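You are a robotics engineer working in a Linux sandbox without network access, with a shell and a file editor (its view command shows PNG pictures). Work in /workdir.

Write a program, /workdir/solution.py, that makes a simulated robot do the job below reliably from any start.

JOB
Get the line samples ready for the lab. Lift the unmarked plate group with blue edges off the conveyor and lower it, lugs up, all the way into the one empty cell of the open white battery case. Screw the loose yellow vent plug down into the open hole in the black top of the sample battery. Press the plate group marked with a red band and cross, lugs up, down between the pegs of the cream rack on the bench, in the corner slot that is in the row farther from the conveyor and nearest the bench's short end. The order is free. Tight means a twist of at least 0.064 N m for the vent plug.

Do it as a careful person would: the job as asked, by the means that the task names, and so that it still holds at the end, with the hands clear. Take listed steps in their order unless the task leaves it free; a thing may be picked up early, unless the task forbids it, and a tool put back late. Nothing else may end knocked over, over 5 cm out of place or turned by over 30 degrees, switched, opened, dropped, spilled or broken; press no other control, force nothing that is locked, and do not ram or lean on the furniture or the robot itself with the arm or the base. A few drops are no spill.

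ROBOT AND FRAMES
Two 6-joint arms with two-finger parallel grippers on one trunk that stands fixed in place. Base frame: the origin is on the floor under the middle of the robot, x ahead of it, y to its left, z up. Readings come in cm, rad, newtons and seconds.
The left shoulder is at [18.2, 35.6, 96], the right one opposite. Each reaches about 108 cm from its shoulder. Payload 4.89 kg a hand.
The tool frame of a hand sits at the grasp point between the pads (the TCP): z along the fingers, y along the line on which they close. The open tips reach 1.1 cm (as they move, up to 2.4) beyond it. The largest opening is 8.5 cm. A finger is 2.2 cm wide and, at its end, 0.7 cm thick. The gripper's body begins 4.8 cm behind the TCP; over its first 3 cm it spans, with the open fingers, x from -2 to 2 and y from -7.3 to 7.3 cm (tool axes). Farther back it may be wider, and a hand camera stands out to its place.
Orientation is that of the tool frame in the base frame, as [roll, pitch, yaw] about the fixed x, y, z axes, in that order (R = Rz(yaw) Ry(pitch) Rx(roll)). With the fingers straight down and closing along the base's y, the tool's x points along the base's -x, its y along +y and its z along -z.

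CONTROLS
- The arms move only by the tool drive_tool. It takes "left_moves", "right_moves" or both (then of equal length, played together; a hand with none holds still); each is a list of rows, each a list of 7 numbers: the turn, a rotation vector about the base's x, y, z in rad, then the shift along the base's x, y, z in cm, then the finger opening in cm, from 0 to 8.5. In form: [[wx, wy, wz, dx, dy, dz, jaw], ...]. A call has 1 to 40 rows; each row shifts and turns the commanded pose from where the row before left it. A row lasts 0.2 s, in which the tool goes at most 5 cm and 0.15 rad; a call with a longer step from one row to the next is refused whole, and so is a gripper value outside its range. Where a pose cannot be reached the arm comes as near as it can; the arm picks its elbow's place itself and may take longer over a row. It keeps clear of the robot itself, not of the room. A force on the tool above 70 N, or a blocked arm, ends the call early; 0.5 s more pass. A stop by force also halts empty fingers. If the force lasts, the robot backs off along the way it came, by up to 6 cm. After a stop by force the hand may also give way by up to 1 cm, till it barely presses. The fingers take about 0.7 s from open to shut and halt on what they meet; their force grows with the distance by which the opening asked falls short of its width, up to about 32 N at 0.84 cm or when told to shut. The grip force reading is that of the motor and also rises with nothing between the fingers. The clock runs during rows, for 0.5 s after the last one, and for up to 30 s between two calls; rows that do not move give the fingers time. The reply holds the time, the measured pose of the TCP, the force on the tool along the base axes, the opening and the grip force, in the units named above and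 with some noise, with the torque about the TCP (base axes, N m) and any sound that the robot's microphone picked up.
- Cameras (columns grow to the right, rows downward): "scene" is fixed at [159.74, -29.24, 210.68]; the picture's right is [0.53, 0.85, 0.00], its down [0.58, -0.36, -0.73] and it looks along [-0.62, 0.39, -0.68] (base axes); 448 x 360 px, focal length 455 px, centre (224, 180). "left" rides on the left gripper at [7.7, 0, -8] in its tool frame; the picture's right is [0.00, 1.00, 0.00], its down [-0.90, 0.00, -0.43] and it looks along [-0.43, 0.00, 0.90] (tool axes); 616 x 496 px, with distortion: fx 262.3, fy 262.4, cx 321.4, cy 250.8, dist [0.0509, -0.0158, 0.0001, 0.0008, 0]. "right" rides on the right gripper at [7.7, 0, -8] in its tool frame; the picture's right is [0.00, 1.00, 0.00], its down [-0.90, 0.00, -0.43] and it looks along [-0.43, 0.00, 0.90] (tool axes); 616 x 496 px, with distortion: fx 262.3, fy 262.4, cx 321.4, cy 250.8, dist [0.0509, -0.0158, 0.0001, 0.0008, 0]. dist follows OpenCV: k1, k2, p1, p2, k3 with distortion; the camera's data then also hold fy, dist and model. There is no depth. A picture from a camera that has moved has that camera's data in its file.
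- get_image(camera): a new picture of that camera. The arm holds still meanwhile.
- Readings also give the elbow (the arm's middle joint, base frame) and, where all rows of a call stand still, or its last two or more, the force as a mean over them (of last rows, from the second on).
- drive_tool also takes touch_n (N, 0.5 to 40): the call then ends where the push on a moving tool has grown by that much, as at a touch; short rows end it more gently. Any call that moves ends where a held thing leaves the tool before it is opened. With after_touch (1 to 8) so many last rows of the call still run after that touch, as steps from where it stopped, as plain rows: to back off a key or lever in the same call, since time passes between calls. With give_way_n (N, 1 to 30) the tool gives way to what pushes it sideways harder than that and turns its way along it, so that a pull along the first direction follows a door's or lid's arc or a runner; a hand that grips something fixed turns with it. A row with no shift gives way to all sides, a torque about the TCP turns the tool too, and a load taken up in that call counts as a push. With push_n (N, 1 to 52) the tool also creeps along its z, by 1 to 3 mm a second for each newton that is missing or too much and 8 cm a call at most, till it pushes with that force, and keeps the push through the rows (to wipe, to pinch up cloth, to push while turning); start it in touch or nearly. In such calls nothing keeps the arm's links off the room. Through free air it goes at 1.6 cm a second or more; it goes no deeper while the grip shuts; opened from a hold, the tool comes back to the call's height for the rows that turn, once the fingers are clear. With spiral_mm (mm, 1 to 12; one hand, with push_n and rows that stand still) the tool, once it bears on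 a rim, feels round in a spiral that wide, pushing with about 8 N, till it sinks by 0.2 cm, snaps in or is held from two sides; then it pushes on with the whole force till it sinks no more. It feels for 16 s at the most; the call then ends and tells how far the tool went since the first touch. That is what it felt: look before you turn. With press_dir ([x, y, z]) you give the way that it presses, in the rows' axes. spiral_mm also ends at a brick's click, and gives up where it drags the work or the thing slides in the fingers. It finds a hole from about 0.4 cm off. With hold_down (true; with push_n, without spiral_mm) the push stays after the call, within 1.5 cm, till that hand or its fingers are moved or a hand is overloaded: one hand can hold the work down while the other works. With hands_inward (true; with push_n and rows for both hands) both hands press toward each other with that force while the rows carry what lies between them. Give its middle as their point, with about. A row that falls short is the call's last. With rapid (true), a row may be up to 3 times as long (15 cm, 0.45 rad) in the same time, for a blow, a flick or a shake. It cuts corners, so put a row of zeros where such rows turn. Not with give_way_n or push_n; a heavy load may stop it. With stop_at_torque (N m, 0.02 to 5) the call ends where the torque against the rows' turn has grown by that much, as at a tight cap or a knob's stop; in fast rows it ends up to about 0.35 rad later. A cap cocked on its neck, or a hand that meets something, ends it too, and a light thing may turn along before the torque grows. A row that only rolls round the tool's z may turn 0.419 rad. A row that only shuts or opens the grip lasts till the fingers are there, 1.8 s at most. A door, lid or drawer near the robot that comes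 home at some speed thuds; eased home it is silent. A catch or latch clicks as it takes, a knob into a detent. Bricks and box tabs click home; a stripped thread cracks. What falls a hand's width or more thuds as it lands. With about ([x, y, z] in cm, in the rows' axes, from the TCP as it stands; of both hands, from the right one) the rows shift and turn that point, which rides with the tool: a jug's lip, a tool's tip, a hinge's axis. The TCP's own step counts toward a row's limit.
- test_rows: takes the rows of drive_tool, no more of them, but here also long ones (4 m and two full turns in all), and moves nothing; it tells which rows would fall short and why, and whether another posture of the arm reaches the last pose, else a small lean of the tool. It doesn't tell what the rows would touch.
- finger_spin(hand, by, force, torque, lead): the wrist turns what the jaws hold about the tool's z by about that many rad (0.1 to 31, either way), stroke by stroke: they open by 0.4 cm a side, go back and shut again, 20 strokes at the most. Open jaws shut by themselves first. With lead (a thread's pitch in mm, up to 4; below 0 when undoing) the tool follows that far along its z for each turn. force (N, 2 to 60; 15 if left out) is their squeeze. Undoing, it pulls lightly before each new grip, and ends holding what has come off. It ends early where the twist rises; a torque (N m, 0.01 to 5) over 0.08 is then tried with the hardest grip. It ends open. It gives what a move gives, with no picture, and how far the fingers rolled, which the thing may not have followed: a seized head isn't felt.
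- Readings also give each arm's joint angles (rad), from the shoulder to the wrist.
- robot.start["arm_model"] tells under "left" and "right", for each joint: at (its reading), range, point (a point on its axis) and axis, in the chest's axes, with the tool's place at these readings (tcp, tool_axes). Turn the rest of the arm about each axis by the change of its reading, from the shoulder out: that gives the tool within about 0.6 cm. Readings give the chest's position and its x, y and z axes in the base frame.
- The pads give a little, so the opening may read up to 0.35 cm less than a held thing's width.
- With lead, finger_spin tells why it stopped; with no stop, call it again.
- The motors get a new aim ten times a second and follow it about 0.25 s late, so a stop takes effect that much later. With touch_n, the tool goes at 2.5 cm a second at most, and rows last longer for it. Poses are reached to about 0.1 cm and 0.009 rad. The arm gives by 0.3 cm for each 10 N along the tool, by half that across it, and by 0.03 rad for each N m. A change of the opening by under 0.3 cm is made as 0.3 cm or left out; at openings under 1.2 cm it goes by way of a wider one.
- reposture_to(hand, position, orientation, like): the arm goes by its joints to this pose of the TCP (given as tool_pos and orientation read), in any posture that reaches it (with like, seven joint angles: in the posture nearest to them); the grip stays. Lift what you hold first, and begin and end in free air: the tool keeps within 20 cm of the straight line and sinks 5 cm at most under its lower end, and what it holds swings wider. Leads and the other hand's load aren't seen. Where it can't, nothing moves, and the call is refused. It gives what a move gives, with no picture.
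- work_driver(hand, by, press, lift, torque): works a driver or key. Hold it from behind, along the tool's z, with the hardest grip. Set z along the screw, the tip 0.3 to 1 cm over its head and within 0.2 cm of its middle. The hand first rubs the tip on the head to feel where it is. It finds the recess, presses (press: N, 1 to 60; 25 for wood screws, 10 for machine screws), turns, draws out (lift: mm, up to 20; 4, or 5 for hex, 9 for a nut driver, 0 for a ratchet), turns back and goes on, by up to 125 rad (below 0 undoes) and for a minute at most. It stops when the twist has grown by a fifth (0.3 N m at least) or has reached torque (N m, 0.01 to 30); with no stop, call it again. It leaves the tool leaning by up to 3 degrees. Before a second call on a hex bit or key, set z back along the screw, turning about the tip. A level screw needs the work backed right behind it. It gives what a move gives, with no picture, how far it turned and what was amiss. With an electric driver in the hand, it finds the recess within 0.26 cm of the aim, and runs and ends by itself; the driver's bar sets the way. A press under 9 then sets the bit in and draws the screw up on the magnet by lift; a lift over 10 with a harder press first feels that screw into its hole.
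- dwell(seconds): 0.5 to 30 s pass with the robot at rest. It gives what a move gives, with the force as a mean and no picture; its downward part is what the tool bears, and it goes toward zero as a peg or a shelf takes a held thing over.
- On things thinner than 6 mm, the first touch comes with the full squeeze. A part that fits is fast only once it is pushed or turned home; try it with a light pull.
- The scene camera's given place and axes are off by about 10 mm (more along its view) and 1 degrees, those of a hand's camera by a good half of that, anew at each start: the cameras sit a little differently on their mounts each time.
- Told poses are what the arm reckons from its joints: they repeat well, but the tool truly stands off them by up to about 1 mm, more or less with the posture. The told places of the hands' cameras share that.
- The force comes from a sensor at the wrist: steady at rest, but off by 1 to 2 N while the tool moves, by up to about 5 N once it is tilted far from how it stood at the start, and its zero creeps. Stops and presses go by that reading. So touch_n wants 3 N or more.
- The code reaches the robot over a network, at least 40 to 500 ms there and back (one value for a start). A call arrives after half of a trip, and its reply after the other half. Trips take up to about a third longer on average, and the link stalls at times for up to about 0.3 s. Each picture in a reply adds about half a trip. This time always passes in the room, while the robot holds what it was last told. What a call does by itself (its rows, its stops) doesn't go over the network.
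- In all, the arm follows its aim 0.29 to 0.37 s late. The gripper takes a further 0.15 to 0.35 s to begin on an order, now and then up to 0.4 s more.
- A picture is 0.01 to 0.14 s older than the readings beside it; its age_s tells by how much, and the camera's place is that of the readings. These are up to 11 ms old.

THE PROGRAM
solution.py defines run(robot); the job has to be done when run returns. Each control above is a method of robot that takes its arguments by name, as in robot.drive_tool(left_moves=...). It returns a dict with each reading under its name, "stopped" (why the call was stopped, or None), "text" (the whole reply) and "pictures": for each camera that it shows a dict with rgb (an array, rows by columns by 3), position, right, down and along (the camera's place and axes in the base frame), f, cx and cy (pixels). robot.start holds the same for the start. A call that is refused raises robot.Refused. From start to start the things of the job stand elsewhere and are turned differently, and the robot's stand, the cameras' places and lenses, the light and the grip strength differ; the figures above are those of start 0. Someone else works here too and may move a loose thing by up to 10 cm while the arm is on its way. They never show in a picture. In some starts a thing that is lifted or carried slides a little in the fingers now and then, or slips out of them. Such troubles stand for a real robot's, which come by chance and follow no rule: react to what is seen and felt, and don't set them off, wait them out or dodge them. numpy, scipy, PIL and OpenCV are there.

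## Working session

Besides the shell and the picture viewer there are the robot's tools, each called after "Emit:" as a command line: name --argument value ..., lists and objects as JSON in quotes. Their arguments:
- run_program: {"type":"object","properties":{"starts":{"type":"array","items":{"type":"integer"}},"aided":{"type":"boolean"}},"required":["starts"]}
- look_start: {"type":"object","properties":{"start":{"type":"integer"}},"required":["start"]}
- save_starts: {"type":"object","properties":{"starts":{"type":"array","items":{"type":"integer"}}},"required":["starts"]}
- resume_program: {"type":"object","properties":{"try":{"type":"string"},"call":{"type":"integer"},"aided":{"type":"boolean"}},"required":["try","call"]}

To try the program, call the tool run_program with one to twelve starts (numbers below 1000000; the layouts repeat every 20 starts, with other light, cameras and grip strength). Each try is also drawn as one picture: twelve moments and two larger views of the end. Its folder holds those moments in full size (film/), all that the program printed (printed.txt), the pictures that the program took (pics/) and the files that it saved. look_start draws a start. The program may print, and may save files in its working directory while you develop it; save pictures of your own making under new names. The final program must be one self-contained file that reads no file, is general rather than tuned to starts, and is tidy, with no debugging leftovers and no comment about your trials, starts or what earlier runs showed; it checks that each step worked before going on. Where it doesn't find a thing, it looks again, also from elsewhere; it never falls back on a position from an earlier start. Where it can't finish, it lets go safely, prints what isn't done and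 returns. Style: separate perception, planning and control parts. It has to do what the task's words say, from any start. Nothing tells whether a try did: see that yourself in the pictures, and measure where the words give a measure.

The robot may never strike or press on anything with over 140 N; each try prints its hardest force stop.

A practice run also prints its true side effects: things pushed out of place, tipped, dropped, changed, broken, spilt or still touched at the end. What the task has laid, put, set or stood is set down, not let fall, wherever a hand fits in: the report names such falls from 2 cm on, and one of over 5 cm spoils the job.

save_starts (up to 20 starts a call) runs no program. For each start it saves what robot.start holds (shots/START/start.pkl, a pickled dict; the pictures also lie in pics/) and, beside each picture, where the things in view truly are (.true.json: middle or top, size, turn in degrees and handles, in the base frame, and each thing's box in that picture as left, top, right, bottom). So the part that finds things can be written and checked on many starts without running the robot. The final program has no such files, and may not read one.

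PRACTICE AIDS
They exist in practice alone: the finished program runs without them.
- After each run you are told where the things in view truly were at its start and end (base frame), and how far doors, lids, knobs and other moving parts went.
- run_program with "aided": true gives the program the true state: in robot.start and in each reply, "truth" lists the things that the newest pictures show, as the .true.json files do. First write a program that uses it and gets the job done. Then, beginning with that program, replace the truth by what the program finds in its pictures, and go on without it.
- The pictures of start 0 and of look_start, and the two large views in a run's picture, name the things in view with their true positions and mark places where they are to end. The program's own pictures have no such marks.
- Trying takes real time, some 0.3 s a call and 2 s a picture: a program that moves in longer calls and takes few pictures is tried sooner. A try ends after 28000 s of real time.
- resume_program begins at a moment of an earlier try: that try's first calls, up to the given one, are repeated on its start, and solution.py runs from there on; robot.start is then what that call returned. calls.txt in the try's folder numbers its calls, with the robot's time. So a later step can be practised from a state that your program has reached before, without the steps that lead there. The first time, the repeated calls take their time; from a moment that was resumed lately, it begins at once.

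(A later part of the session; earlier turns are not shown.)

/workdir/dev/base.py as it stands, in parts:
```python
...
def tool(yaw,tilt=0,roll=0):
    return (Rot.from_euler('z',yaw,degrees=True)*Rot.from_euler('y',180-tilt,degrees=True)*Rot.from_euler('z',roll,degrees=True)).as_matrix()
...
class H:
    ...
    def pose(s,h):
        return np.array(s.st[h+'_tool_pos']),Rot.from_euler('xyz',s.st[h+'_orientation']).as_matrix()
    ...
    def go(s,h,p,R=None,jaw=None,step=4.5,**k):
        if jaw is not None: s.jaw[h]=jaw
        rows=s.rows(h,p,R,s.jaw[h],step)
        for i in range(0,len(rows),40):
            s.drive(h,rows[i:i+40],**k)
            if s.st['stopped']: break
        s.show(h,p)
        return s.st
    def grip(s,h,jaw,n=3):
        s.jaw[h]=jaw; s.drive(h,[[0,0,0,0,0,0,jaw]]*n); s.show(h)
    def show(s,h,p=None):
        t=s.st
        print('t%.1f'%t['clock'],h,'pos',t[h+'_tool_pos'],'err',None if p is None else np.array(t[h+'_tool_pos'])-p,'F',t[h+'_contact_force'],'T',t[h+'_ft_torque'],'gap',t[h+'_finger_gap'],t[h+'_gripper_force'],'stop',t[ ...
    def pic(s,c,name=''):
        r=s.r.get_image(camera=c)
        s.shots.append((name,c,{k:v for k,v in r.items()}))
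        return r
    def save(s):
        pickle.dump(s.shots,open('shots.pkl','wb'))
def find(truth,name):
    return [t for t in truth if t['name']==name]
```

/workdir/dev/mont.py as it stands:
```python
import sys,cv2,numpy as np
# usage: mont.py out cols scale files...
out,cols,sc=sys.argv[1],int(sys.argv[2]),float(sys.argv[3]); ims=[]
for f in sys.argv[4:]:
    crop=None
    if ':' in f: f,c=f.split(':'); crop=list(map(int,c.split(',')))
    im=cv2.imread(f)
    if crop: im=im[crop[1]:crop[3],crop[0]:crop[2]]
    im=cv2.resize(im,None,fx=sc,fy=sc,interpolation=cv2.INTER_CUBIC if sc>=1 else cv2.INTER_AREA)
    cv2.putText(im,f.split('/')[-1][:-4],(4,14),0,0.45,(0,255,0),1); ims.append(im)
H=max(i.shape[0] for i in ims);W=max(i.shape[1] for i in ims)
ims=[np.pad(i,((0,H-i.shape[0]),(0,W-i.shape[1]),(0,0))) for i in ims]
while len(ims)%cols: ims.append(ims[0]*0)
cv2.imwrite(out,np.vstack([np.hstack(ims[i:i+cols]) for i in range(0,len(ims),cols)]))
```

```bash
cd /workdir; cat > dev/ik.py <<'E'
R0=np.array([[-1,0,0],[0,0,1],[0,1,0.]])
LO=np.array([-2.967,-1.658,0.035,-1.152,-2.967,-3.054]); HI=np.array([2.967,1.955,2.862,4.765,2.967,3.054])
def ik(h,p,R):
    """joints and reach slack (cm)"""
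    M=np.diag([1,-1 if h=='left' else 1,1.]); p=M@p-[6,-42,96]; R=M@R@M
    W=p-24.2*R[:,2]; rho=np.hypot(*W[:2])
    if rho<13.5: return None,-99
    q0=np.arctan2(W[1],W[0])-np.arcsin(13.4/rho)
    Rz=Rot.from_euler('z',q0).as_matrix(); Q=Rz.T@R@R0.T; W=Rz.T@W
    q5=np.arccos(np.clip(Q[1,1],-1,1))
    phi=np.arctan2(-Q[0,1],-Q[2,1]); q6=np.arctan2(-Q[1,0],Q[1,2])
    r=W[0]-10*np.cos(phi); z=W[2]+10*np.sin(phi); D=np.hypot(r,z)
    q3=np.arccos(np.clip((D*D-42.5**2-39.2**2)/(2*42.5*39.2),-1,1))
    q1=np.arctan2(r,z)-np.arctan2(39.2*np.sin(q3),42.5+39.2*np.cos(q3))
    q4=q1+q3-phi
    q4=(q4+1.3)%(2*np.pi)-1.3
    return np.array([q0,q1,q3,q4,q5,q6]),81.7-D
CAMP=np.array([7.7,0,-8]); CAMZ=np.array([-.43,0,.903])
def campose(target,R,d):
    return np.array(target)-R@(CAMP+d*CAMZ)
E
cat > dev/t3.py <<'E'
exec(open('dev/base.py').read()); exec(open('dev/ik.py').read())
d=pickle.load(open('shots/0/start.pkl','rb'))
for h in ('left','right'):
    print(ik(h,np.array(d[h+'_tool_pos']),Rot.from_euler('xyz',d[h+'_orientation']).as_matrix()),d[h+'_joint angles'])
for c in [(111,50.6),(107.5,54.1),(107.5,61.2),(104,57.7)]:
  for tilt in [45,55,65,75,85,95]:
    print(c,tilt,[ ['%.1f'%ik('left',np.array([*c,z])-back*U,tool(45,tilt))[1] for z in (100,106,112)] for back in (0,3,4.5)], ik('left',np.array([*c,105])-3*U,tool(45,tilt))[0])
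for c in [(86.3,-5),(82.7,5.7),(82.7,-1.4),(79.2,2.1),(75.7,5.6)]:
  for h in ('left','right'):
    print(c,h,[ ['%.1f'%ik(h,np.array([*c,z]),tool(45,tilt))[1] for z in (103,110)] for tilt in (0,10,20,30,45)])
for z in (108.5,111):
  for r in (80,83,87,92,97):
    print(z,r,['%.1f'%ik('right',np.array([6+r,-42,z]),tool(0,t))[1] for t in (0,10,20,30,40,50)])
E
python3 dev/t3.py
```

```text
(array([-1.09, -0.27,  1.37,  1.1 ,  1.57, -1.09]), np.float64(18.517458491006096)) [-1.089, -0.271, 0.0, 1.374, 1.103, 1.571, -1.089]
(array([ 0.51, -0.1 ,  1.43,  1.33,  1.57,  0.51]), np.float64(19.92289173482296)) [0.508, -0.099, 0.0, 1.428, 1.33, 1.573, 0.51]
(111, 50.6) 45 [['-3.7', '-5.0', '-6.6'], ['-1.7', '-3.0', '-4.7'], ['-0.7', '-2.0', '-3.7']] [-0.09  1.33  0.    1.98  2.04  0.54]
(111, 50.6) 55 [['-2.4', '-3.3', '-4.7'], ['-0.3', '-1.3', '-2.7'], ['0.7', '-0.3', '-1.8']] [-0.07  1.38  0.    2.2   2.14  0.47]
(111, 50.6) 65 [['-2.0', '-2.6', '-3.7'], ['0.0', '-0.6', '-1.7'], ['1.0', '0.3', '-0.7']] [-0.05  1.44  0.    2.45  2.22  0.37]
(111, 50.6) 75 [['-2.7', '-3.0', '-3.7'], ['-0.8', '-1.1', '-1.8'], ['0.2', '-0.1', '-0.8']] [-0.04  1.5   0.    2.72  2.29  0.24]
(111, 50.6) 85 [['-4.6', '-4.5', '-4.9'], ['-2.6', '-2.6', '-2.9'], ['-1.7', '-1.6', '-2.0']] [-0.03  1.56  0.    3.01  2.32  0.08]
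(111, 50.6) 95 [['-7.2', '-6.8', '-6.9'], ['-5.3', '-4.9', '-5.0'], ['-4.4', '-4.0', '-4.1']] [-0.03  1.61  0.    3.3   2.32 -0.08]
(107.5, 54.1) 45 [['-0.3', '-1.6', '-3.3'], ['1.9', '0.5', '-1.2'], ['2.9', '1.6', '-0.2']] [-0.13  1.19  0.28  2.14  2.02  0.5 ]
(107.5, 54.1) 55 [['1.2', '0.2', '-1.2'], ['3.3', '2.3', '0.8'], ['4.3', '3.3', '1.8']] [-0.11  1.14  0.49  2.47  2.11  0.43]
(107.5, 54.1) 65 [['1.6', '1.0', '-0.1'], ['3.7', '3.0', '1.9'], ['4.7', '4.0', '2.9']] [-0.09  1.17  0.56  2.75  2.19  0.34]
(107.5, 54.1) 75 [['0.9', '0.6', '-0.1'], ['3.0', '2.7', '2.0'], ['4.0', '3.7', '2.9']] [-0.08  1.25  0.52  3.    2.24  0.22]
(107.5, 54.1) 85 [['-0.8', '-0.7', '-1.1'], ['1.2', '1.3', '0.9'], ['2.2', '2.3', '1.9']] [-0.08  1.39  0.36  3.2   2.28  0.07]
(107.5, 54.1) 95 [['-3.3', '-3.0', '-3.0'], ['-1.4', '-1.0', '-1.1'], ['-0.4', '-0.1', '-0.1']] [-0.08  1.61  0.    3.29  2.28 -0.07]
(107.5, 61.2) 45 [['-0.7', '-1.9', '-3.6'], ['1.6', '0.3', '-1.4'], ['2.7', '1.4', '-0.3']] [-0.21  1.21  0.23  2.14  1.97  0.43]
(107.5, 61.2) 55 [['0.8', '-0.1', '-1.5'], ['3.1', '2.1', '0.7'], ['4.2', '3.2', '1.8']] [-0.19  1.15  0.48  2.5   2.05  0.37]
(107.5, 61.2) 65 [['1.4', '0.7', '-0.3'], ['3.6', '3.0', '1.9'], ['4.7', '4.1', '3.0']] [-0.18  1.17  0.55  2.78  2.11  0.29]
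(107.5, 61.2) 75 [['0.8', '0.5', '-0.2'], ['3.1', '2.8', '2.0'], ['4.2', '3.9', '3.1']] [-0.17  1.24  0.53  3.03  2.16  0.18]
(107.5, 61.2) 85 [['-0.7', '-0.7', '-1.1'], ['1.4', '1.5', '1.1'], ['2.5', '2.6', '2.2']] [-0.16  1.37  0.39  3.22  2.19  0.06]
(107.5, 61.2) 95 [['-3.1', '-2.8', '-2.9'], ['-1.0', '-0.6', '-0.7'], ['0.1', '0.4', '0.4']] [-0.16  1.61  0.    3.29  2.19 -0.06]
(104, 57.7) 45 [['3.1', '1.7', '-0.0'], ['5.3', '3.9', '2.1'], ['6.4', '5.0', '3.1']] [-0.18  1.01  0.64  2.33  1.99  0.46]
(104, 57.7) 55 [['4.6', '3.5', '2.1'], ['6.8', '5.7', '4.2'], ['7.8', '6.8', '5.2']] [-0.16  1.    0.77  2.62  2.07  0.39]
(104, 57.7) 65 [['5.1', '4.4', '3.3'], ['7.3', '6.6', '5.4'], ['8.3', '7.6', '6.4']] [-0.14  1.04  0.82  2.9   2.14  0.31]
(104, 57.7) 75 [['4.5', '4.2', '3.4'], ['6.6', '6.3', '5.5'], ['7.7', '7.4', '6.6']] [-0.13  1.11  0.8   3.16  2.2   0.2 ]
(104, 57.7) 85 [['2.8', '2.9', '2.5'], ['4.9', '5.0', '4.6'], ['6.0', '6.0', '5.6']] [-0.13  1.22  0.71  3.38  2.23  0.07]
(104, 57.7) 95 [['0.4', '0.7', '0.7'], ['2.4', '2.8', '2.7'], ['3.4', '3.8', '3.7']] [-0.13  1.36  0.52  3.56  2.23 -0.07]
(86.3, -5) left [['-6.1', '-8.8'], ['-4.9', '-7.5'], ['-3.6', '-6.2'], ['-2.4', '-4.9'], ['-0.8', '-2.9']]
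(86.3, -5) right [['-1.7', '-4.6'], ['2.5', '-0.3'], ['6.7', '3.9'], ['10.7', '8.0'], ['15.7', '13.4']]
(82.7, 5.7) left [['1.6', '-1.4'], ['3.2', '0.3'], ['4.9', '2.0'], ['6.4', '3.7'], ['8.5', '6.2']]
(82.7, 5.7) right [['-3.5', '-6.3'], ['0.9', '-1.9'], ['5.2', '2.5'], ['9.3', '6.7'], ['14.3', '12.2']]
(82.7, -1.4) left [['-1.5', '-4.3'], ['-0.2', '-3.0'], ['1.2', '-1.6'], ['2.4', '-0.2'], ['4.2', '1.9']]
(82.7, -1.4) right [['-0.2', '-3.1'], ['4.2', '1.2'], ['8.4', '5.6'], ['12.4', '9.8'], ['17.5', '15.3']]
(79.2, 2.1) left [['3.0', '-0.1'], ['4.4', '1.4'], ['5.8', '2.9'], ['7.1', '4.4'], ['9.0', '6.6']]
(79.2, 2.1) right [['1.0', '-1.9'], ['5.5', '2.5'], ['9.8', '6.9'], ['13.9', '11.2'], ['19.1', '16.8']]
(75.7, 5.6) left [['7.4', '4.2'], ['8.9', '5.7'], ['10.3', '7.3'], ['11.8', '8.9'], ['13.8', '11.2']]
(75.7, 5.6) right [['2.0', '-1.0'], ['6.5', '3.5'], ['10.9', '8.0'], ['15.0', '12.3'], ['20.3', '17.9']]
108.5 80 ['3.7', '8.3', '12.8', '17.2', '21.1', '24.5']
108.5 83 ['1.0', '5.6', '10.1', '14.4', '18.3', '21.6']
108.5 87 ['-2.7', '1.9', '6.5', '10.7', '14.5', '17.7']
108.5 92 ['-7.2', '-2.6', '1.8', '6.0', '9.8', '12.9']
108.5 97 ['-11.9', '-7.3', '-2.8', '1.3', '5.0', '8.0']
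111 80 ['2.5', '7.1', '11.6', '16.0', '20.1', '23.5']
111 83 ['-0.2', '4.4', '9.0', '13.3', '17.3', '20.7']
111 87 ['-3.8', '0.8', '5.4', '9.7', '13.6', '16.9']
111 92 ['-8.3', '-3.7', '0.8', '5.1', '8.9', '12.1']
111 97 ['-12.9', '-8.3', '-3.8', '0.4', '4.2', '7.3']
```

```bash
cd /workdir; cat > dev/e2.py <<'E'
def run(robot):
    h=H(robot)
    o=np.array([75.7,5.6,0]); P=lambda x,y,z:o+x*U+y*V+z*Z
    def look(hand,t,R,d,name,up=None):
        p=campose(t,R,d); q,sl=ik(hand,p,R); print(name,p,q,sl)
        if sl<0.5 or (q<LO).any() or (q>HI).any(): print('skip'); return
        if up:
            p0,R0_=h.pose(hand); h.go(hand,[p0[0],p0[1],max(p0[2],up)]); 
            pu=np.array([p[0],p[1],max(p[2],up)]); h.go(hand,pu,R)
        h.go(hand,p,R); h.pic(hand,name)
    blue=np.array([100.4,61.2,101]); red=np.array([35.1,4.0,99]); plug=np.array([55.9,2.1,90.8])
    case=np.array([61.2,20.2,106]); hole=np.array([54.3,-18.7,107.4])
    h.go('left',[50,50,130],tool(20,20))
    look('left',blue,tool(45,25),30,'blue1')
    look('left',blue,tool(45,35),22,'blue2')
    look('left',blue,tool(15,35),25,'blue3')
    look('left',blue+[0,0,3],tool(0,45),22,'blue4')
    h.go('left',[65,45,125],tool(0,0))
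    look('left',case,tool(0,-20),20,'case1')
    h.go('left',[50,50,125],tool(0,0))
    look('right',hole,tool(0,-20),16,'hole1',118)
    look('right',hole,tool(0,25),16,'hole2')
    look('right',P(0,0,93),tool(45,0),20,'rack1',120)
    look('right',plug,tool(90,10),22,'plug1',122)
    look('right',red+[0,0,5],tool(45,-25),16,'red1',122)
    look('right',red,tool(125,20),20,'red2',118)
    h.save()
E
cat dev/base.py dev/ik.py dev/e2.py > solution.py
```

```text
(no output)
```

Emit:
run_program --starts '[8]' --aided true

```text
start 8: the program ran to its end; ended at 42 s after 35 calls; force stops 0; side effects: none; picture: runs/003_start8/film.png
truly, at the start (base frame, cm): plate group middle [100.4, 61.2, 99.5], turned 45.0 degrees; dry sample battery middle [65.8, -20.5, 99.6], turned -88.0 degrees; red-crossed plate group middle [35.1, 4.0, 97.5], turned 45.0 degrees; fourth rack slot top [75.7, 5.6, 90.8], turned 45.0 degrees; vent plug middle [58.8, -18.6, 108.2], turned -88.0 degrees; vent plug middle [63.4, -18.4, 108.2], turned -88.0 degrees; vent plug middle [67.9, -18.2, 108.2], turned -88.0 degrees; vent plug middle [72.5, -18.0, 108.2], turned -88.0 degrees; vent plug middle [77.0, -17.8, 108.2], turned -88.0 degrees; vent plug middle [55.9, 2.1, 90.8], turned 45.0 degrees; white plate group middle [53.2, 12.2, 97.9], turned 135.0 degrees; white plate group middle [56.4, 15.4, 97.9], turned 135.0 degrees
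truly, at the end (base frame, cm): plate group middle [100.4, 61.2, 99.5], turned 45.0 degrees; third case cell top [62.8, 21.8, 90.4], turned 135.0 degrees; dry sample battery middle [65.8, -20.5, 99.6], turned -88.0 degrees; red-crossed plate group middle [35.1, 4.0, 97.5], turned 45.0 degrees; fourth rack slot top [75.7, 5.6, 90.8], turned 45.0 degrees; white plate group middle [53.2, 12.2, 97.9], turned 135.0 degrees; vent plug middle [55.9, 2.1, 90.8], turned 45.0 degrees; white plate group middle [56.4, 15.4, 97.9], turned 135.0 degrees; vent plug middle [58.8, -18.6, 108.2], turned -88.0 degrees; white plate group middle [59.6, 18.6, 97.9], turned 135.0 degrees; vent plug middle [63.4, -18.4, 108.2], turned -88.0 degrees; empty battery case middle [61.2, 20.2, 98.0], turned 135.0 degrees; vent plug middle [67.9, -18.2, 108.2], turned -88.0 degrees; white plate group middle [66.0, 25.0, 97.9], turned 135.0 degrees; vent plug middle [72.5, -18.0, 108.2], turned -88.0 degrees; white plate group middle [69.2, 28.2, 97.9], turned 135.0 degrees
truly, parts that move: slat belt slides from 0 (shut) to 520 (open) mm: -0 at the start, -0 to -0 on the way, -0 at the end; tamper foot slides from 0 (shut) to 28 (open) mm: -0 at the start, -0 to -0 on the way, -0 at the end; top bench drawer slides from 0 (shut) to 380 (open) mm: 0 at the start, 0 to 0 on the way, 0 at the end
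9947237921804
t16.4 right pos [44.33, -16.82, 123.47] err [ 0.01  0.   -0.01] F [0.4, 0.2, 0.5] T [-0.04, 0.07, -0.01] gap 8.52 0.1 stop None []
t17.9 right pos [57.24, -18.74, 117.98] err [-0.04 -0.04 -0.02] F [-0.2, -0.2, 0.0] T [0.02, -0.02, -0.02] gap 8.52 0.1 stop None []
t19.0 right pos [57.31, -18.66, 113.2] err [0.03 0.04 0.02] F [0.1, 0.3, 0.3] T [-0.03, 0.03, 0.01] gap 8.52 0.0 stop None []
hole2 [ 52.32 -18.7  113.59] [ 0.26 -0.16  1.9   2.16  1.68  0.23] 34.17304557131719
t21.0 right pos [52.34, -18.71, 113.62] err [ 0.02 -0.01  0.03] F [0.7, -0.1, -0.5] T [0.01, 0.05, 0.02] gap 8.52 0.1 stop None []
rack1 [ 75.06   4.96 103.06] [ 0.44  0.91  0.53  1.44  1.57 -0.35] 2.8060455508463633
t22.2 right pos [52.35, -18.7, 120.01] err [0.01 0.01 0.01] F [0.6, -0.7, -0.3] T [0.09, 0.04, 0.04] gap 8.52 0.0 stop None []
t24.7 right pos [71.91, 1.72, 119.93] err [-3.15 -3.24 -0.07] F [0.3, -0.3, 0.0] T [0.04, 0.06, 0.02] gap 8.52 0.0 stop None []
t26.2 right pos [75.02, 4.96, 103.12] err [-0.04 -0.    0.06] F [0.0, -0.1, 0.0] T [0.01, -0.01, 0.0] gap 8.52 0.1 stop None []
plug1 [ 55.9   -1.69 102.18] [ 0.41  0.3   1.56  1.93  1.41 -1.16] 23.618240807193203
t27.6 right pos [75.04, 4.88, 109.97] err [  0.02  -0.08 -12.03] F [0.1, -0.2, 0.1] T [0.03, 0.02, 0.0] gap 8.52 0.1 stop None []
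t29.7 right pos [55.85, -1.75, 122.04] err [-0.05 -0.06  0.04] F [0.6, 0.6, -0.1] T [-0.06, 0.09, 0.01] gap 8.52 0.0 stop None []
t31.4 right pos [55.84, -1.65, 102.17] err [-0.06  0.04 -0.01] F [0.2, 0.0, 0.3] T [0.0, 0.02, 0.0] gap 8.52 0.1 stop None []
red1 [ 37.55   6.45 109.5 ] [ 0.76  0.44  1.09  1.1   1.58 -0.02] 11.884424059124811
t33.1 right pos [55.82, -1.69, 122.01] err [-0.02 -0.04  0.01] F [-0.2, 0.1, -0.6] T [0.01, -0.01, -0.03] gap 8.52 0.0 stop None []
t35.4 right pos [37.62, 6.44, 122.06] err [ 0.07 -0.01  0.06] F [0.9, 0.1, 0.3] T [-0.01, 0.11, -0.04] gap 8.52 0.0 stop None []
t36.7 right pos [37.61, 6.48, 109.46] err [ 0.06  0.03 -0.04] F [0.4, 0.3, 0.4] T [-0.04, 0.05, 0.02] gap 8.52 0.1 stop None []
red2 [ 37.56   0.49 108.15] [ 0.51  0.01  1.74  1.72  1.22 -1.68] 29.030029243402574
t37.9 right pos [37.6, 6.5, 118.0] err [-0.01  0.02  0.  ] F [1.1, -0.3, -0.3] T [0.01, 0.17, -0.07] gap 8.52 0.0 stop None []
t41.0 right pos [37.58, 0.5, 118.02] err [0.02 0.01 0.02] F [-0.4, 0.7, 0.3] T [-0.09, -0.04, 0.0] gap 8.52 0.0 stop None []
t42.3 right pos [37.48, 0.48, 108.15] err [-0.08 -0.01  0.  ] F [0.2, 0.4, 0.6] T [-0.06, 0.03, 0.01] gap 8.52 0.1 stop None []
```

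```bash
cd /workdir; p=runs/003_start8/pics; ls $p/*.png | tr '\n' ' '; grep -v '^t[0-9]' runs/003_start8/printed.txt | cut -c1-120; python3 dev/mont.py v/a.png 3 1 $(ls $p/*_left.png | tail -n +2); python3 dev/mont.py v/b.png 3 1 $(ls $p/*_right.png | tail -n +2)
```

```text
runs/003_start8/pics/000_left.png runs/003_start8/pics/000_right.png runs/003_start8/pics/000_scene.png runs/003_start8/pics/003_left.png runs/003_start8/pics/006_left.png runs/003_start8/pics/008_left.png runs/003_start8/pics/010_left.png runs/003_start8/pics/014_left.png runs/003_start8/pics/020_right.png runs/003_start8/pics/022_right.png runs/003_start8/pics/027_right.png runs/003_start8/pics/032_right.png runs/003_start8/pics/037_right.png runs/003_start8/pics/042_right.png blue1 [ 91.36  52.16 116.1 ] [-0.21  0.76  0.62  1.75  1.8   0.53] 3.856898802123382
blue2 [ 94.57  55.37 109.71] [-0.22  0.78  0.83  2.15  1.89  0.48] 6.996617679955193
blue3 [ 89.91  58.39 111.19] [-0.37  0.58  1.14  2.34  1.51 -0.09] 12.958017384777463
blue4 [ 90.76  61.2  111.15] [-0.47  0.59  1.23  2.55  1.25 -0.34] 15.015356694049657
case1 [ 63.79  20.2  115.76] [0.12 0.51 0.84 1.   1.53 0.12] 7.054040434134905
hole1 [ 57.28 -18.7  113.18] [0.16 0.34 1.15 1.14 1.52 0.15] 13.169947237921804
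hole2 [ 52.32 -18.7  113.59] [ 0.26 -0.16  1.9   2.16  1.68  0.23] 34.17304557131719
rack1 [ 75.06   4.96 103.06] [ 0.44  0.91  0.53  1.44  1.57 -0.35] 2.8060455508463633
plug1 [ 55.9   -1.69 102.18] [ 0.41  0.3   1.56  1.93  1.41 -1.16] 23.618240807193203
red1 [ 37.55   6.45 109.5 ] [ 0.76  0.44  1.09  1.1   1.58 -0.02] 11.884424059124811
red2 [ 37.56   0.49 108.15] [ 0.51  0.01  1.74  1.72  1.22 -1.68] 29.030029243402574
```

View /workdir/v/a.png

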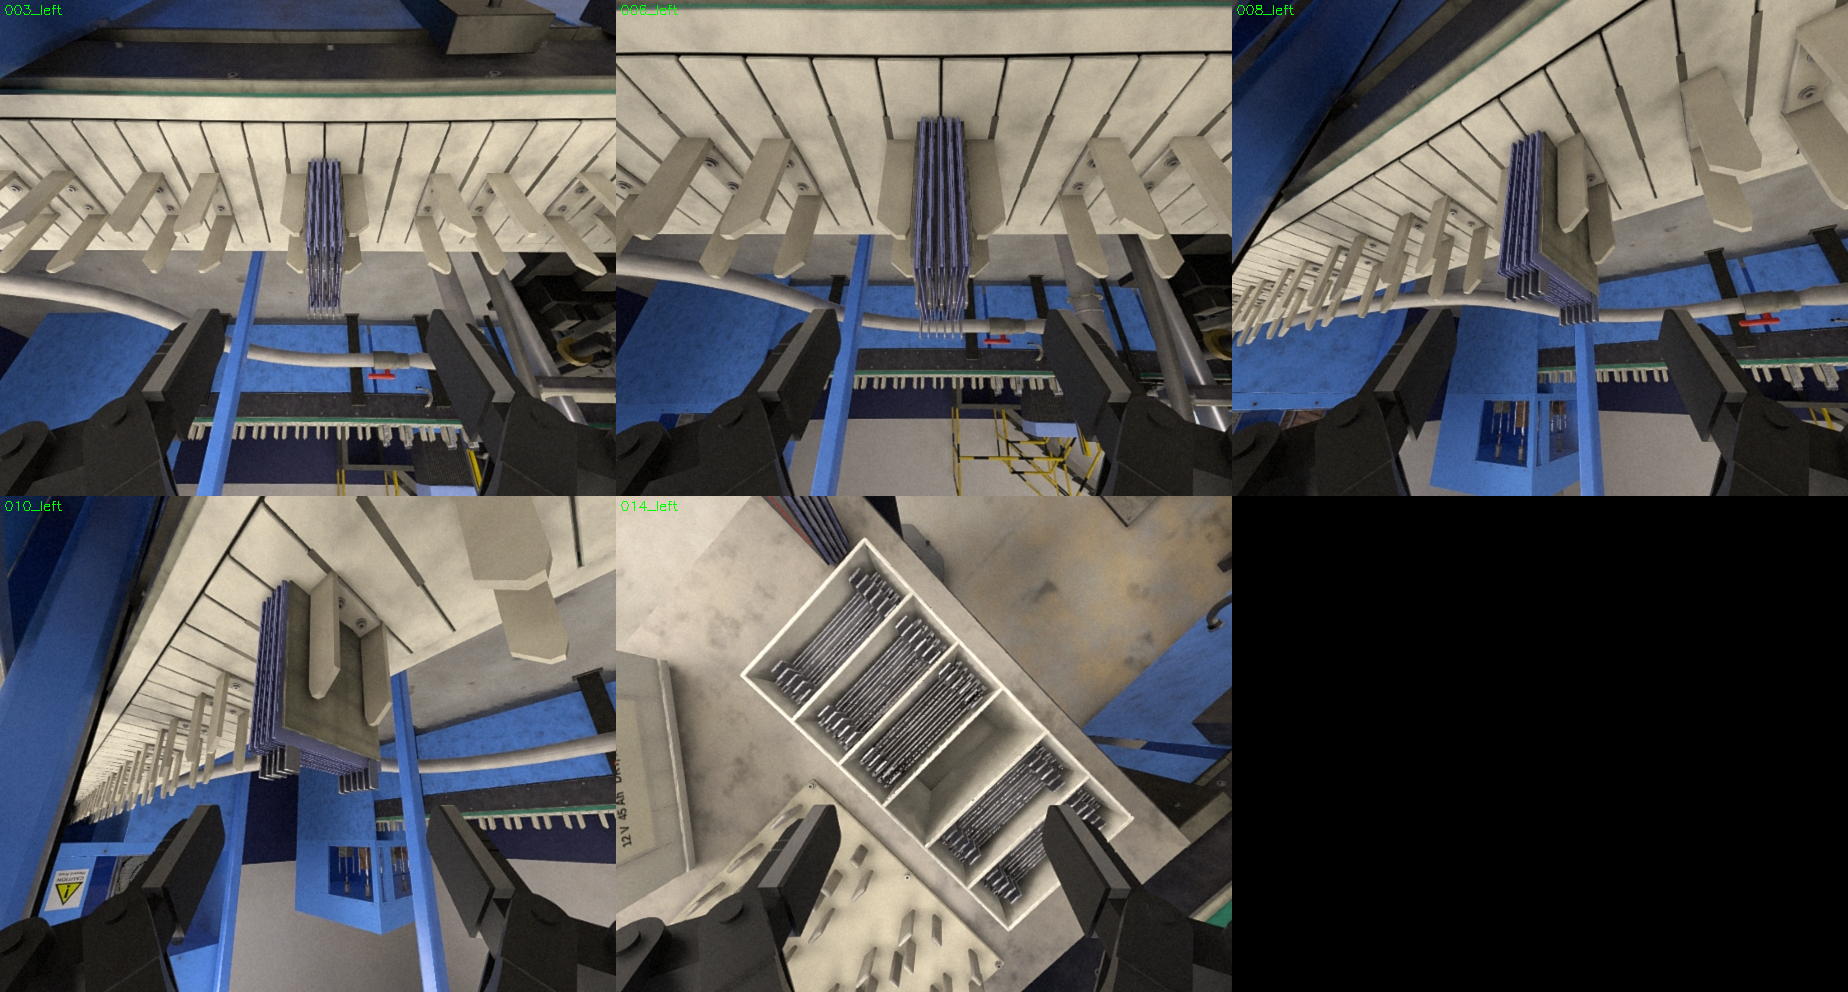

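View /workdir/v/b.png

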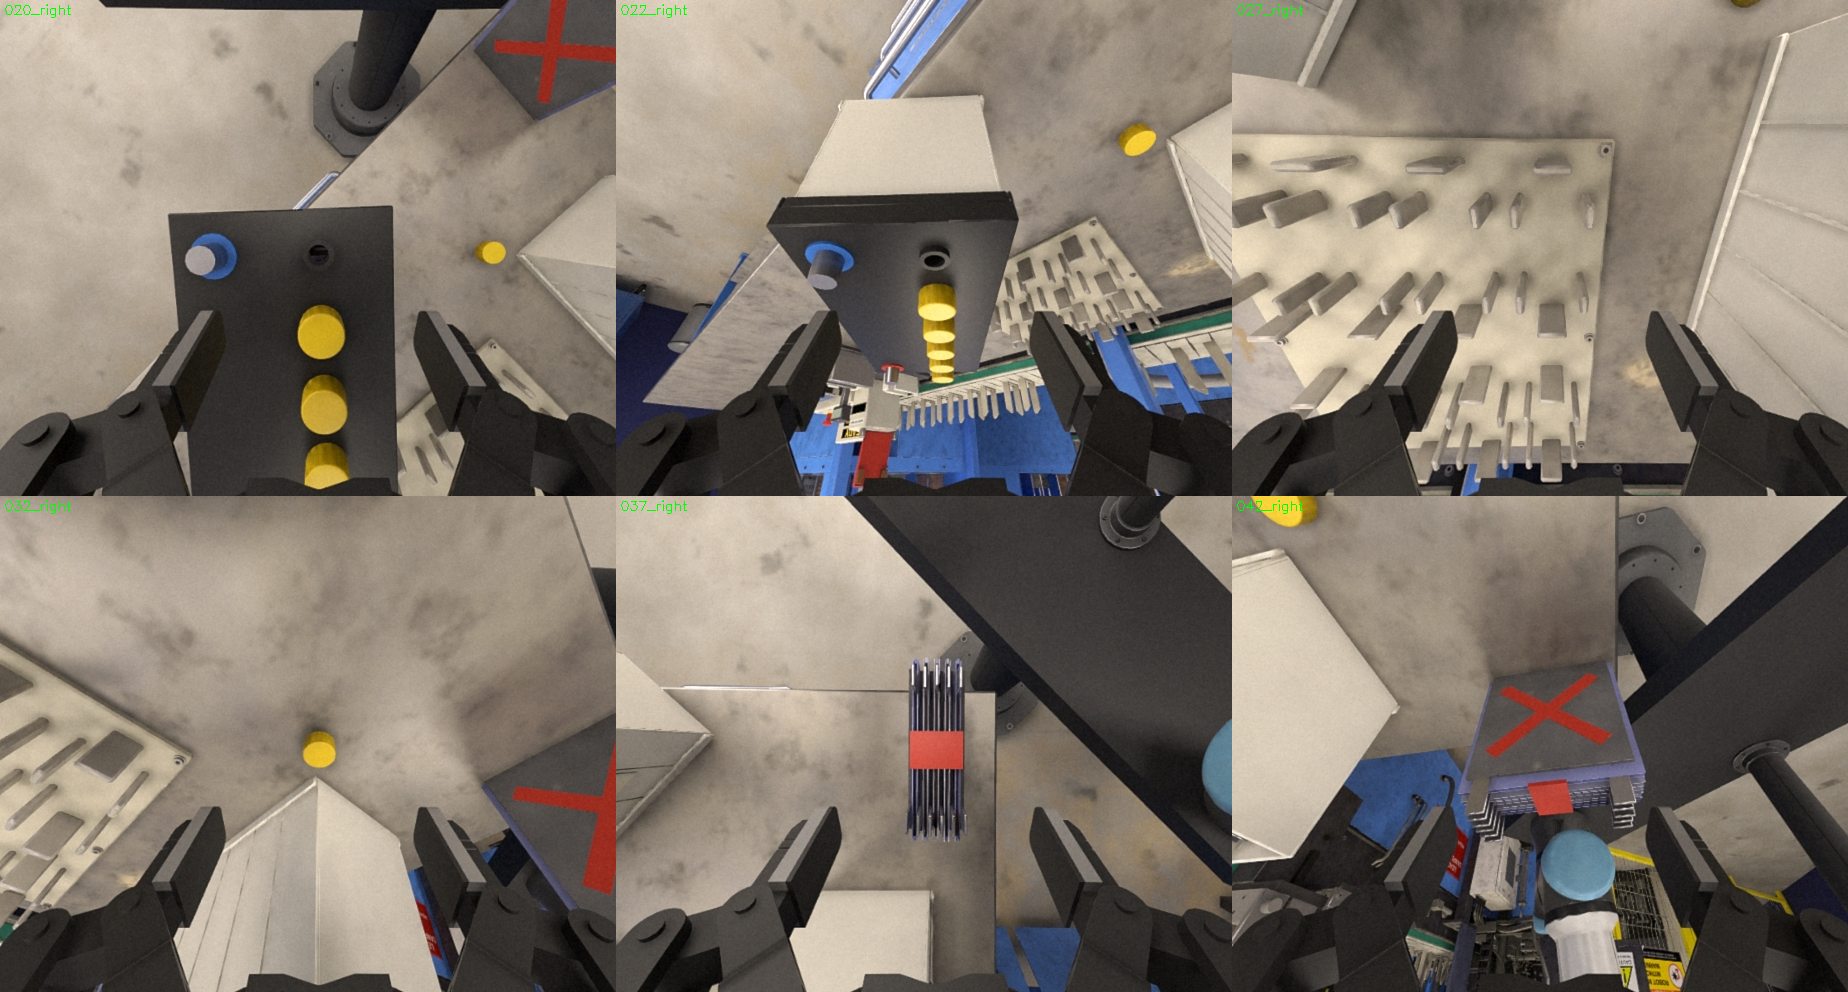

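```bash
cd /workdir; cat >> dev/base.py <<'E'
def ext(g): return 1.1+np.sqrt(5.75**2-(g/2-0.55)**2)-4.4
def tru(h,names,cam='scene'):
    r=h.pic(cam); t=r['truth']
    for x in t:
        if x['name'] in names: print('   TRUE',x['name'],x.get('centre',x.get('top')),x.get('yaw'),x.get('tilt'),x.get('foot_top_z'))
    return t
def dwell(h,hand,s=1):
    h.st=h.r.dwell(seconds=s); h.show(hand)
E
cat > dev/e3.py <<'E'
def run(robot):
    h=H(robot); N=['red-crossed plate group']
    red=np.array(find(robot.start['truth'],N[0])[0]['centre'])*[1,1,0]
    r='right'
    print('--thickness')
    h.go(r,red+115*Z,tool(45,0)); h.go(r,red+102.5*Z); dwell(h,r); h.grip(r,0,5); dwell(h,r); h.go(r,red+104.5*Z,step=1); dwell(h,r); tru(h,N); h.pic(r)
    h.go(r,red+102.5*Z,step=0.5); h.grip(r,8.5); h.go(r,red+115*Z)
    print('--inside')
    h.go(r,red+115*Z,tool(-45,0),jaw=4.5); h.go(r,red+107.5*Z); h.go(r,red+104*Z,step=.3,touch_n=4); p,_=h.pose(r); print('top of body',p[2]-ext(4.5)); h.go(r,p+[0,0,.2]); p,_=h.pose(r); h.pic(r)
    for g in (5.2,5.6,6.0,6.5,7,8.5): h.grip(r,g)
    h.go(r,p+[0,0,3],step=.5); dwell(h,r); tru(h,N); h.pic(r)
    h.go(r,p+[0,0,3],tool(-15,0)); dwell(h,r); tru(h,N); h.go(r,p+[0,0,3],tool(-45,0))
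    h.go(r,p,step=.5); h.grip(r,4.5); h.go(r,red+112*Z);  tru(h,N)
    print('--lug')
    g=red+4.3*U
    h.go(r,g+112*Z,jaw=3.5); h.go(r,g+(103.55+ext(1.4))*Z,step=1);  h.grip(r,0,5); dwell(h,r);p,_=h.pose(r)
    h.go(r,p+[0,0,3],step=.5); dwell(h,r); tru(h,N); h.pic(r);  dwell(h,r,3); tru(h,N)
    h.go(r,p,step=.5); h.grip(r,3.5); h.go(r,g+112*Z);  tru(h,N)
    h.save()
E
cat dev/base.py dev/ik.py dev/e3.py > solution.py
```

```text
(no output)
```

Emit:
run_program --starts '[16]' --aided true

```text
start 16: the program ran to its end; ended at 72 s after 49 calls; force stops 0; side effects: none; picture: runs/004_start16/film.png
truly, at the start (base frame, cm): plate group middle [107.5, 54.1, 99.5], turned 45.0 degrees; dry sample battery middle [87.4, -33.3, 99.6], turned 39.0 degrees; red-crossed plate group middle [48.5, 3.2, 97.5], turned 45.0 degrees; fourth rack slot top [82.7, -1.4, 90.8], turned 45.0 degrees; vent plug middle [78.5, -25.8, 108.2], turned 39.0 degrees; vent plug middle [62.9, -5.0, 90.8], turned 45.0 degrees; vent plug middle [81.4, -29.4, 108.2], turned 39.0 degrees
truly, at the end (base frame, cm): plate group middle [107.5, 54.1, 99.5], turned 45.0 degrees; dry sample battery middle [87.4, -33.3, 99.6], turned 39.0 degrees; red-crossed plate group middle [49.3, 3.8, 97.5], turned 45.0 degrees; fourth rack slot top [82.7, -1.4, 90.8], turned 45.0 degrees; white plate group middle [66.7, 11.5, 97.9], turned 135.0 degrees; white plate group middle [69.9, 14.7, 97.9], turned 135.0 degrees; vent plug middle [62.9, -5.0, 90.8], turned 45.0 degrees; white plate group middle [73.1, 17.9, 97.9], turned 135.0 degrees; empty battery case middle [74.7, 19.5, 98.0], turned 135.0 degrees; white plate group middle [79.5, 24.3, 97.9], turned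 135.0 degrees; white plate group middle [82.7, 27.5, 97.9], turned 135.0 degrees; vent plug middle [78.5, -25.8, 108.2], turned 39.0 degrees
truly, parts that move: top bench drawer slides from 0 (shut) to 380 (open) mm: 0 at the start, 0 to 0 on the way, 0 at the end
6, 3.16, 108.94] err [-0.02 -0.03  0.02] F [0.0, -0.1, -0.5] T [0.01, -0.01, 0.02] gap 8.52 0.0 stop None []
t44.8 right pos [48.49, 3.18, 108.91] err None F [0.3, -0.1, -0.5] T [0.03, 0.01, -0.02] gap 8.52 0.0 stop None []
   TRUE red-crossed plate group [48.6, 3.1, 97.5] 45.0 0 [90.0, 105.1]
t46.5 right pos [48.49, 3.16, 108.89] err [ 0.01 -0.03 -0.03] F [0.5, 0.3, -0.1] T [-0.02, 0.08, 0.02] gap 8.52 0.2 stop None []
t48.4 right pos [48.5, 3.17, 106.2] err [ 0.02 -0.02  0.28] F [0.2, -0.6, 5.3] T [-0.04, 0.16, 0.0] gap 8.57 0.1 stop None []
t50.0 right pos [48.43, 3.16, 105.98] err None F [0.1, -0.2, 0.1] T [0.04, 0.01, -0.02] gap 4.52 0.1 stop stopped in row 1 (right hand): the held thing left the tool; the commanded pose is now the measured one []
t51.1 right pos [48.56, 3.21, 112.02] err [0.06 0.01 0.02] F [0.6, -0.1, -0.7] T [0.05, 0.05, 0.0] gap 4.52 0.0 stop None []
   TRUE red-crossed plate group [48.6, 3.1, 97.5] 45.0 0 [90.0, 105.1]
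--lug
t52.9 right pos [51.53, 6.23, 111.96] err [-0.01 -0.01 -0.04] F [0.0, -0.5, -0.6] T [0.08, -0.02, 0.01] gap 3.52 0.0 stop None []
t54.8 right pos [51.51, 6.22, 106.05] err [-0.03 -0.02  0.05] F [-0.1, 0.0, 0.6] T [0.01, -0.03, 0.01] gap 3.52 0.0 stop None []
t57.1 right pos [51.52, 6.22, 106.06] err None F [0.4, -0.4, 0.7] T [0.12, -0.01, -0.03] gap 1.21 21.1 stop None []
t58.8 right pos [51.52, 6.22, 106.06] err None F [0.3, -0.4, 0.7] T [0.1, 0.0, -0.03] gap 1.21 20.6 stop None []
t60.5 right pos [51.54, 6.25, 109.04] err [ 0.02  0.03 -0.02] F [0.0, -0.4, -0.4] T [0.04, -0.01, -0.02] gap 0.0 15.4 stop stopped in row 6 (right hand): the held thing left the tool; the commanded pose is now the measured one []
t62.2 right pos [51.52, 6.25, 109.02] err None F [0.4, -0.1, -0.2] T [0.02, 0.05, -0.02] gap 0.0 15.9 stop None []
   TRUE red-crossed plate group [49.3, 3.8, 97.5] 45.0 0 [90.0, 105.1]
t66.2 right pos [51.52, 6.25, 109.02] err None F [0.3, -0.4, 0.0] T [0.06, 0.03, -0.01] gap 0.0 15.6 stop None []
   TRUE red-crossed plate group [49.3, 3.8, 97.5] 45.0 0 [90.0, 105.1]
t68.4 right pos [51.51, 6.22, 107.47] err [-0.01  0.    1.41] F [-4.3, -1.4, 28.8] T [0.12, -0.03, 0.01] gap 0.0 15.7 stop None []
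t70.8 right pos [51.56, 6.24, 107.42] err None F [-0.1, 0.2, -0.1] T [0.0, -0.03, 0.02] gap 3.49 0.0 stop None []
t71.9 right pos [51.47, 6.19, 110.66] err [-0.07 -0.05 -1.34] F [0.5, -0.3, -0.3] T [0.06, 0.05, -0.01] gap 3.49 0.1 stop None []
   TRUE red-crossed plate group [49.3, 3.8, 97.5] 45.0 0 [90.0, 105.1]
```

```bash
cd /workdir; sed -n 1,36p runs/004_start16/printed.txt | sed 's/ stop None \[\]//; s/err None//' | cut -c1-150; python3 dev/mont.py v/a.png 2 1 $(ls runs/004_start16/pics/*_right.png | tail -n +2)
```

```text
--thickness
t2.7 right pos [48.55, 3.15, 114.99] err [ 0.05 -0.05 -0.01] F [0.4, -0.9, 0.3] T [0.15, 0.05, 0.01] gap 8.52 0.0
t4.0 right pos [48.43, 3.15, 102.62] err [-0.07 -0.05  0.12] F [-0.2, -0.3, 0.0] T [0.07, -0.03, 0.0] gap 8.52 0.0
t5.7 right pos [48.46, 3.13, 102.55]  F [0.1, -0.3, -0.1] T [0.03, 0.01, -0.01] gap 8.52 0.1
t8.3 right pos [48.42, 3.17, 102.56]  F [-1.3, 0.8, 0.1] T [-0.01, 0.01, -0.02] gap 3.81 20.8
t10.0 right pos [48.42, 3.17, 102.55]  F [-0.6, 1.3, -0.3] T [0.09, -0.04, 0.01] gap 3.81 20.5
t11.1 right pos [48.51, 3.23, 104.6] err [0.01 0.03 0.1 ] F [1.8, 0.2, -1.0] T [-0.03, 0.09, 0.02] gap 3.81 20.9
t12.7 right pos [48.51, 3.23, 104.6]  F [0.4, -0.6, 2.6] T [0.01, 0.09, 0.01] gap 3.81 20.9
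   TRUE red-crossed plate group [48.5, 3.1, 97.5] 45.0 0 [90.0, 105.1]
t14.9 right pos [48.56, 3.27, 103.3] err [0.06 0.07 0.8 ] F [0.5, 2.5, 19.1] T [0.08, 0.0, 0.08] gap 3.81 21.1
t18.2 right pos [48.63, 3.27, 103.26]  F [-0.4, -0.2, 0.7] T [0.05, -0.07, 0.02] gap 8.52 0.1
t19.5 right pos [48.41, 3.18, 114.1] err [-0.09 -0.02 -0.9 ] F [0.2, -0.1, -0.6] T [0.02, 0.02, 0.0] gap 8.52 0.1
--inside
t22.7 right pos [48.53, 3.15, 115.05] err [ 0.03 -0.05  0.05] F [0.4, -0.6, -0.1] T [0.11, 0.04, 0.0] gap 4.52 0.0
t23.9 right pos [48.51, 3.28, 107.53] err [0.01 0.08 0.03] F [0.5, -0.2, 0.1] T [0.04, 0.05, 0.0] gap 4.52 0.1
t26.3 right pos [48.46, 3.16, 105.71] err [-0.04 -0.04  1.71] F [0.5, -0.7, 0.7] T [0.15, 0.03, -0.01] gap 4.52 0.2 stop stopped in row 9 (right hand)
top of body 103.51704997291984
t27.2 right pos [48.48, 3.19, 105.92] err [0.02 0.03 0.01] F [0.8, -0.2, -0.2] T [0.05, 0.1, -0.02] gap 4.52 0.2
t29.0 right pos [48.48, 3.19, 105.85]  F [0.6, -0.5, -1.6] T [0.04, 0.14, -0.03] gap 5.17 0.1
t30.5 right pos [48.47, 3.19, 105.78]  F [0.8, -0.9, -1.8] T [0.12, 0.13, -0.02] gap 5.59 0.1
t32.2 right pos [48.47, 3.19, 105.83]  F [0.3, -0.5, -1.6] T [0.09, 0.02, -0.01] gap 6.09 0.0
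t33.9 right pos [48.5, 3.19, 105.95]  F [0.2, -0.4, 0.5] T [0.08, 0.0, -0.01] gap 6.72 0.1
t35.9 right pos [48.49, 3.19, 105.95]  F [0.1, -0.7, 1.3] T [0.11, 0.0, 0.01] gap 7.24 0.1
t37.6 right pos [48.49, 3.2, 105.98]  F [0.6, 0.0, 3.2] T [-0.01, 0.04, -0.01] gap 8.76 0.5
t39.6 right pos [48.45, 3.18, 108.85] err [-0.03 -0.01 -0.07] F [0.2, -0.4, -1.0] T [0.09, 0.0, -0.04] gap 8.52 0.1
t41.2 right pos [48.46, 3.18, 108.83]  F [-0.4, -0.4, -0.7] T [0.07, -0.09, -0.02] gap 8.52 0.0
   TRUE red-crossed plate group [48.6, 3.1, 97.5] 45.0 0 [90.0, 105.1]
t43.1 right pos [48.46, 3.16, 108.94] err [-0.02 -0.03  0.02] F [0.0, -0.1, -0.5] T [0.01, -0.01, 0.02] gap 8.52 0.0
t44.8 right pos [48.49, 3.18, 108.91]  F [0.3, -0.1, -0.5] T [0.03, 0.01, -0.02] gap 8.52 0.0
   TRUE red-crossed plate group [48.6, 3.1, 97.5] 45.0 0 [90.0, 105.1]
t46.5 right pos [48.49, 3.16, 108.89] err [ 0.01 -0.03 -0.03] F [0.5, 0.3, -0.1] T [-0.02, 0.08, 0.02] gap 8.52 0.2
t48.4 right pos [48.5, 3.17, 106.2] err [ 0.02 -0.02  0.28] F [0.2, -0.6, 5.3] T [-0.04, 0.16, 0.0] gap 8.57 0.1
t50.0 right pos [48.43, 3.16, 105.98]  F [0.1, -0.2, 0.1] T [0.04, 0.01, -0.02] gap 4.52 0.1 stop stopped in row 1 (right hand): the held thing left t
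t51.1 right pos [48.56, 3.21, 112.02] err [0.06 0.01 0.02] F [0.6, -0.1, -0.7] T [0.05, 0.05, 0.0] gap 4.52 0.0
   TRUE red-crossed plate group [48.6, 3.1, 97.5] 45.0 0 [90.0, 105.1]
--lug
```

View /workdir/v/a.png

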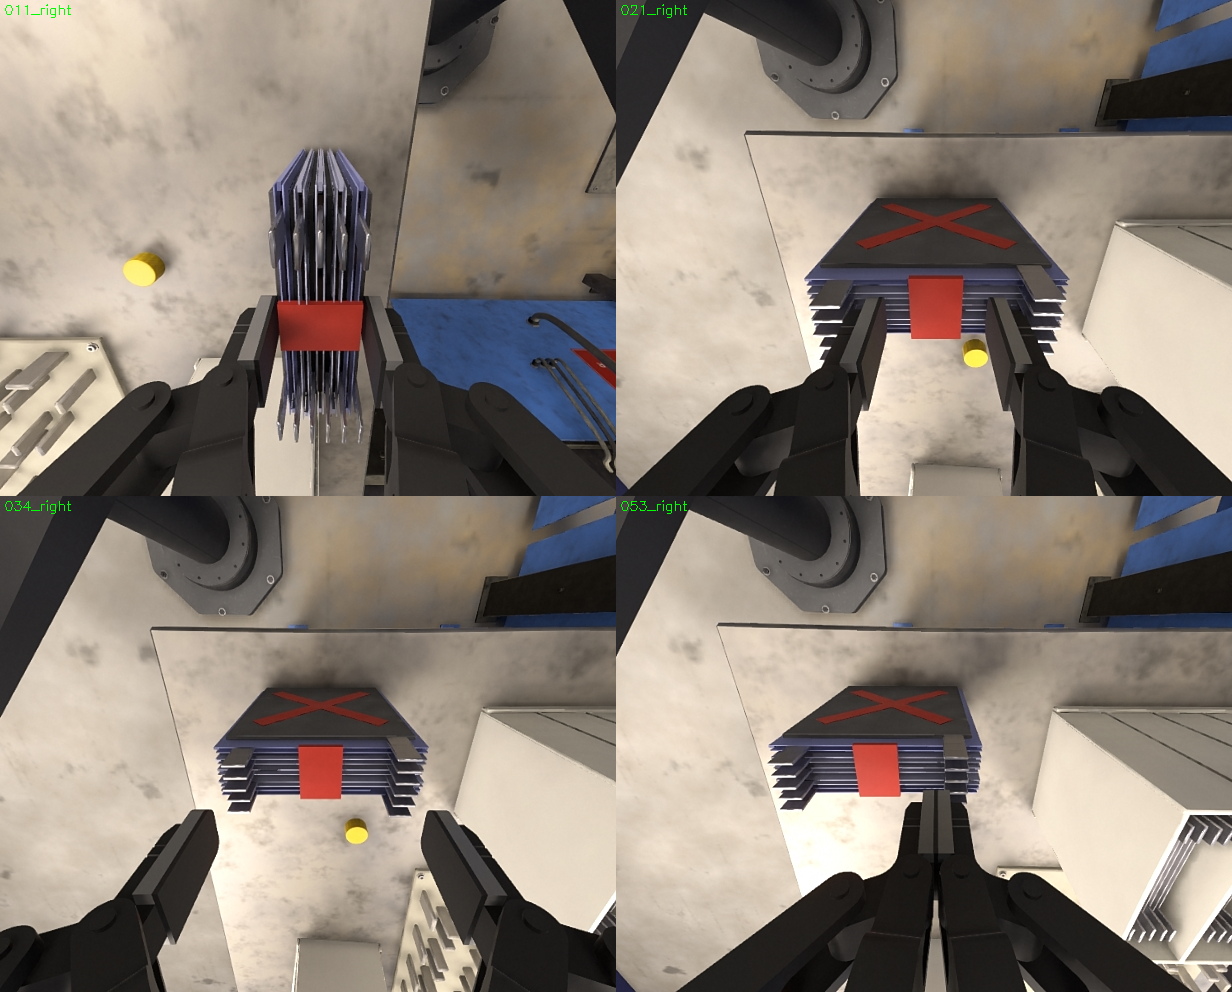

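```bash
cd /workdir; python3 - <<'E'
s=open('dev/base.py').read()
s=s.replace("""print('t%.1f'%t['clock'],h,'pos',t[h+'_tool_pos'],'err',None if p is None else np.array(t[h+'_tool_pos'])-p,'F',t[h+'_contact_force'],'T',t[h+'_ft_torque'],'gap',t[h+'_finger_gap'],t[h+'_gripper_force'],'stop',t['stopped'],list(t.get('pictures',{})))""",
"""print('%.0f'%t['clock'],h[0],t[h+'_tool_pos'],'' if p is None or np.abs(np.array(t[h+'_tool_pos'])-p).max()<.15 else 'err%s'%(np.array(t[h+'_tool_pos'])-p),'F',t[h+'_contact_force'],'T',t[h+'_ft_torque'],'g',t[h+'_finger_gap'],t[h+'_gripper_force'],t['stopped'] or '',*[l for l in t['text'].split('\\n') if not l.startswith(('left','right','clock','chest','stopped'))])""")
s=s.replace("print('   TRUE',x['name']","print('   TRUE',x['name'][:9]")
open('dev/base.py','w').write(s)
E
cat > dev/e3.py <<'E'
def run(robot):
    h=H(robot); N=['red-crossed plate group']
    red=np.array(find(robot.start['truth'],N[0])[0]['centre'])*[1,1,0]
    r='right'
    h.go(r,red+115*Z,tool(45,0)); h.go(r,red+102.5*Z); h.grip(r,0,5)
    for z in (102.8,103.2,104,106):
        h.go(r,red+z*Z,step=.5)
    dwell(h,r); tru(h,N); dwell(h,r,5); tru(h,N)
    h.go(r,red+102*Z,step=0.5,touch_n=12); h.grip(r,8.5); h.go(r,red+115*Z)
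    print('--lug')
    g=red+4.4*U
    h.go(r,g+112*Z,tool(-45,0),jaw=3.5); h.go(r,g+(103.45+ext(1.4))*Z,step=1);  h.grip(r,0,5);p,_=h.pose(r)
    for dz in (.4,.8,1.5,3):
        h.go(r,p+[0,0,dz],step=.3)
    tru(h,N); h.pic(r)
    h.save()
E
cat dev/base.py dev/ik.py dev/e3.py > solution.py
```

```text
(no output)
```

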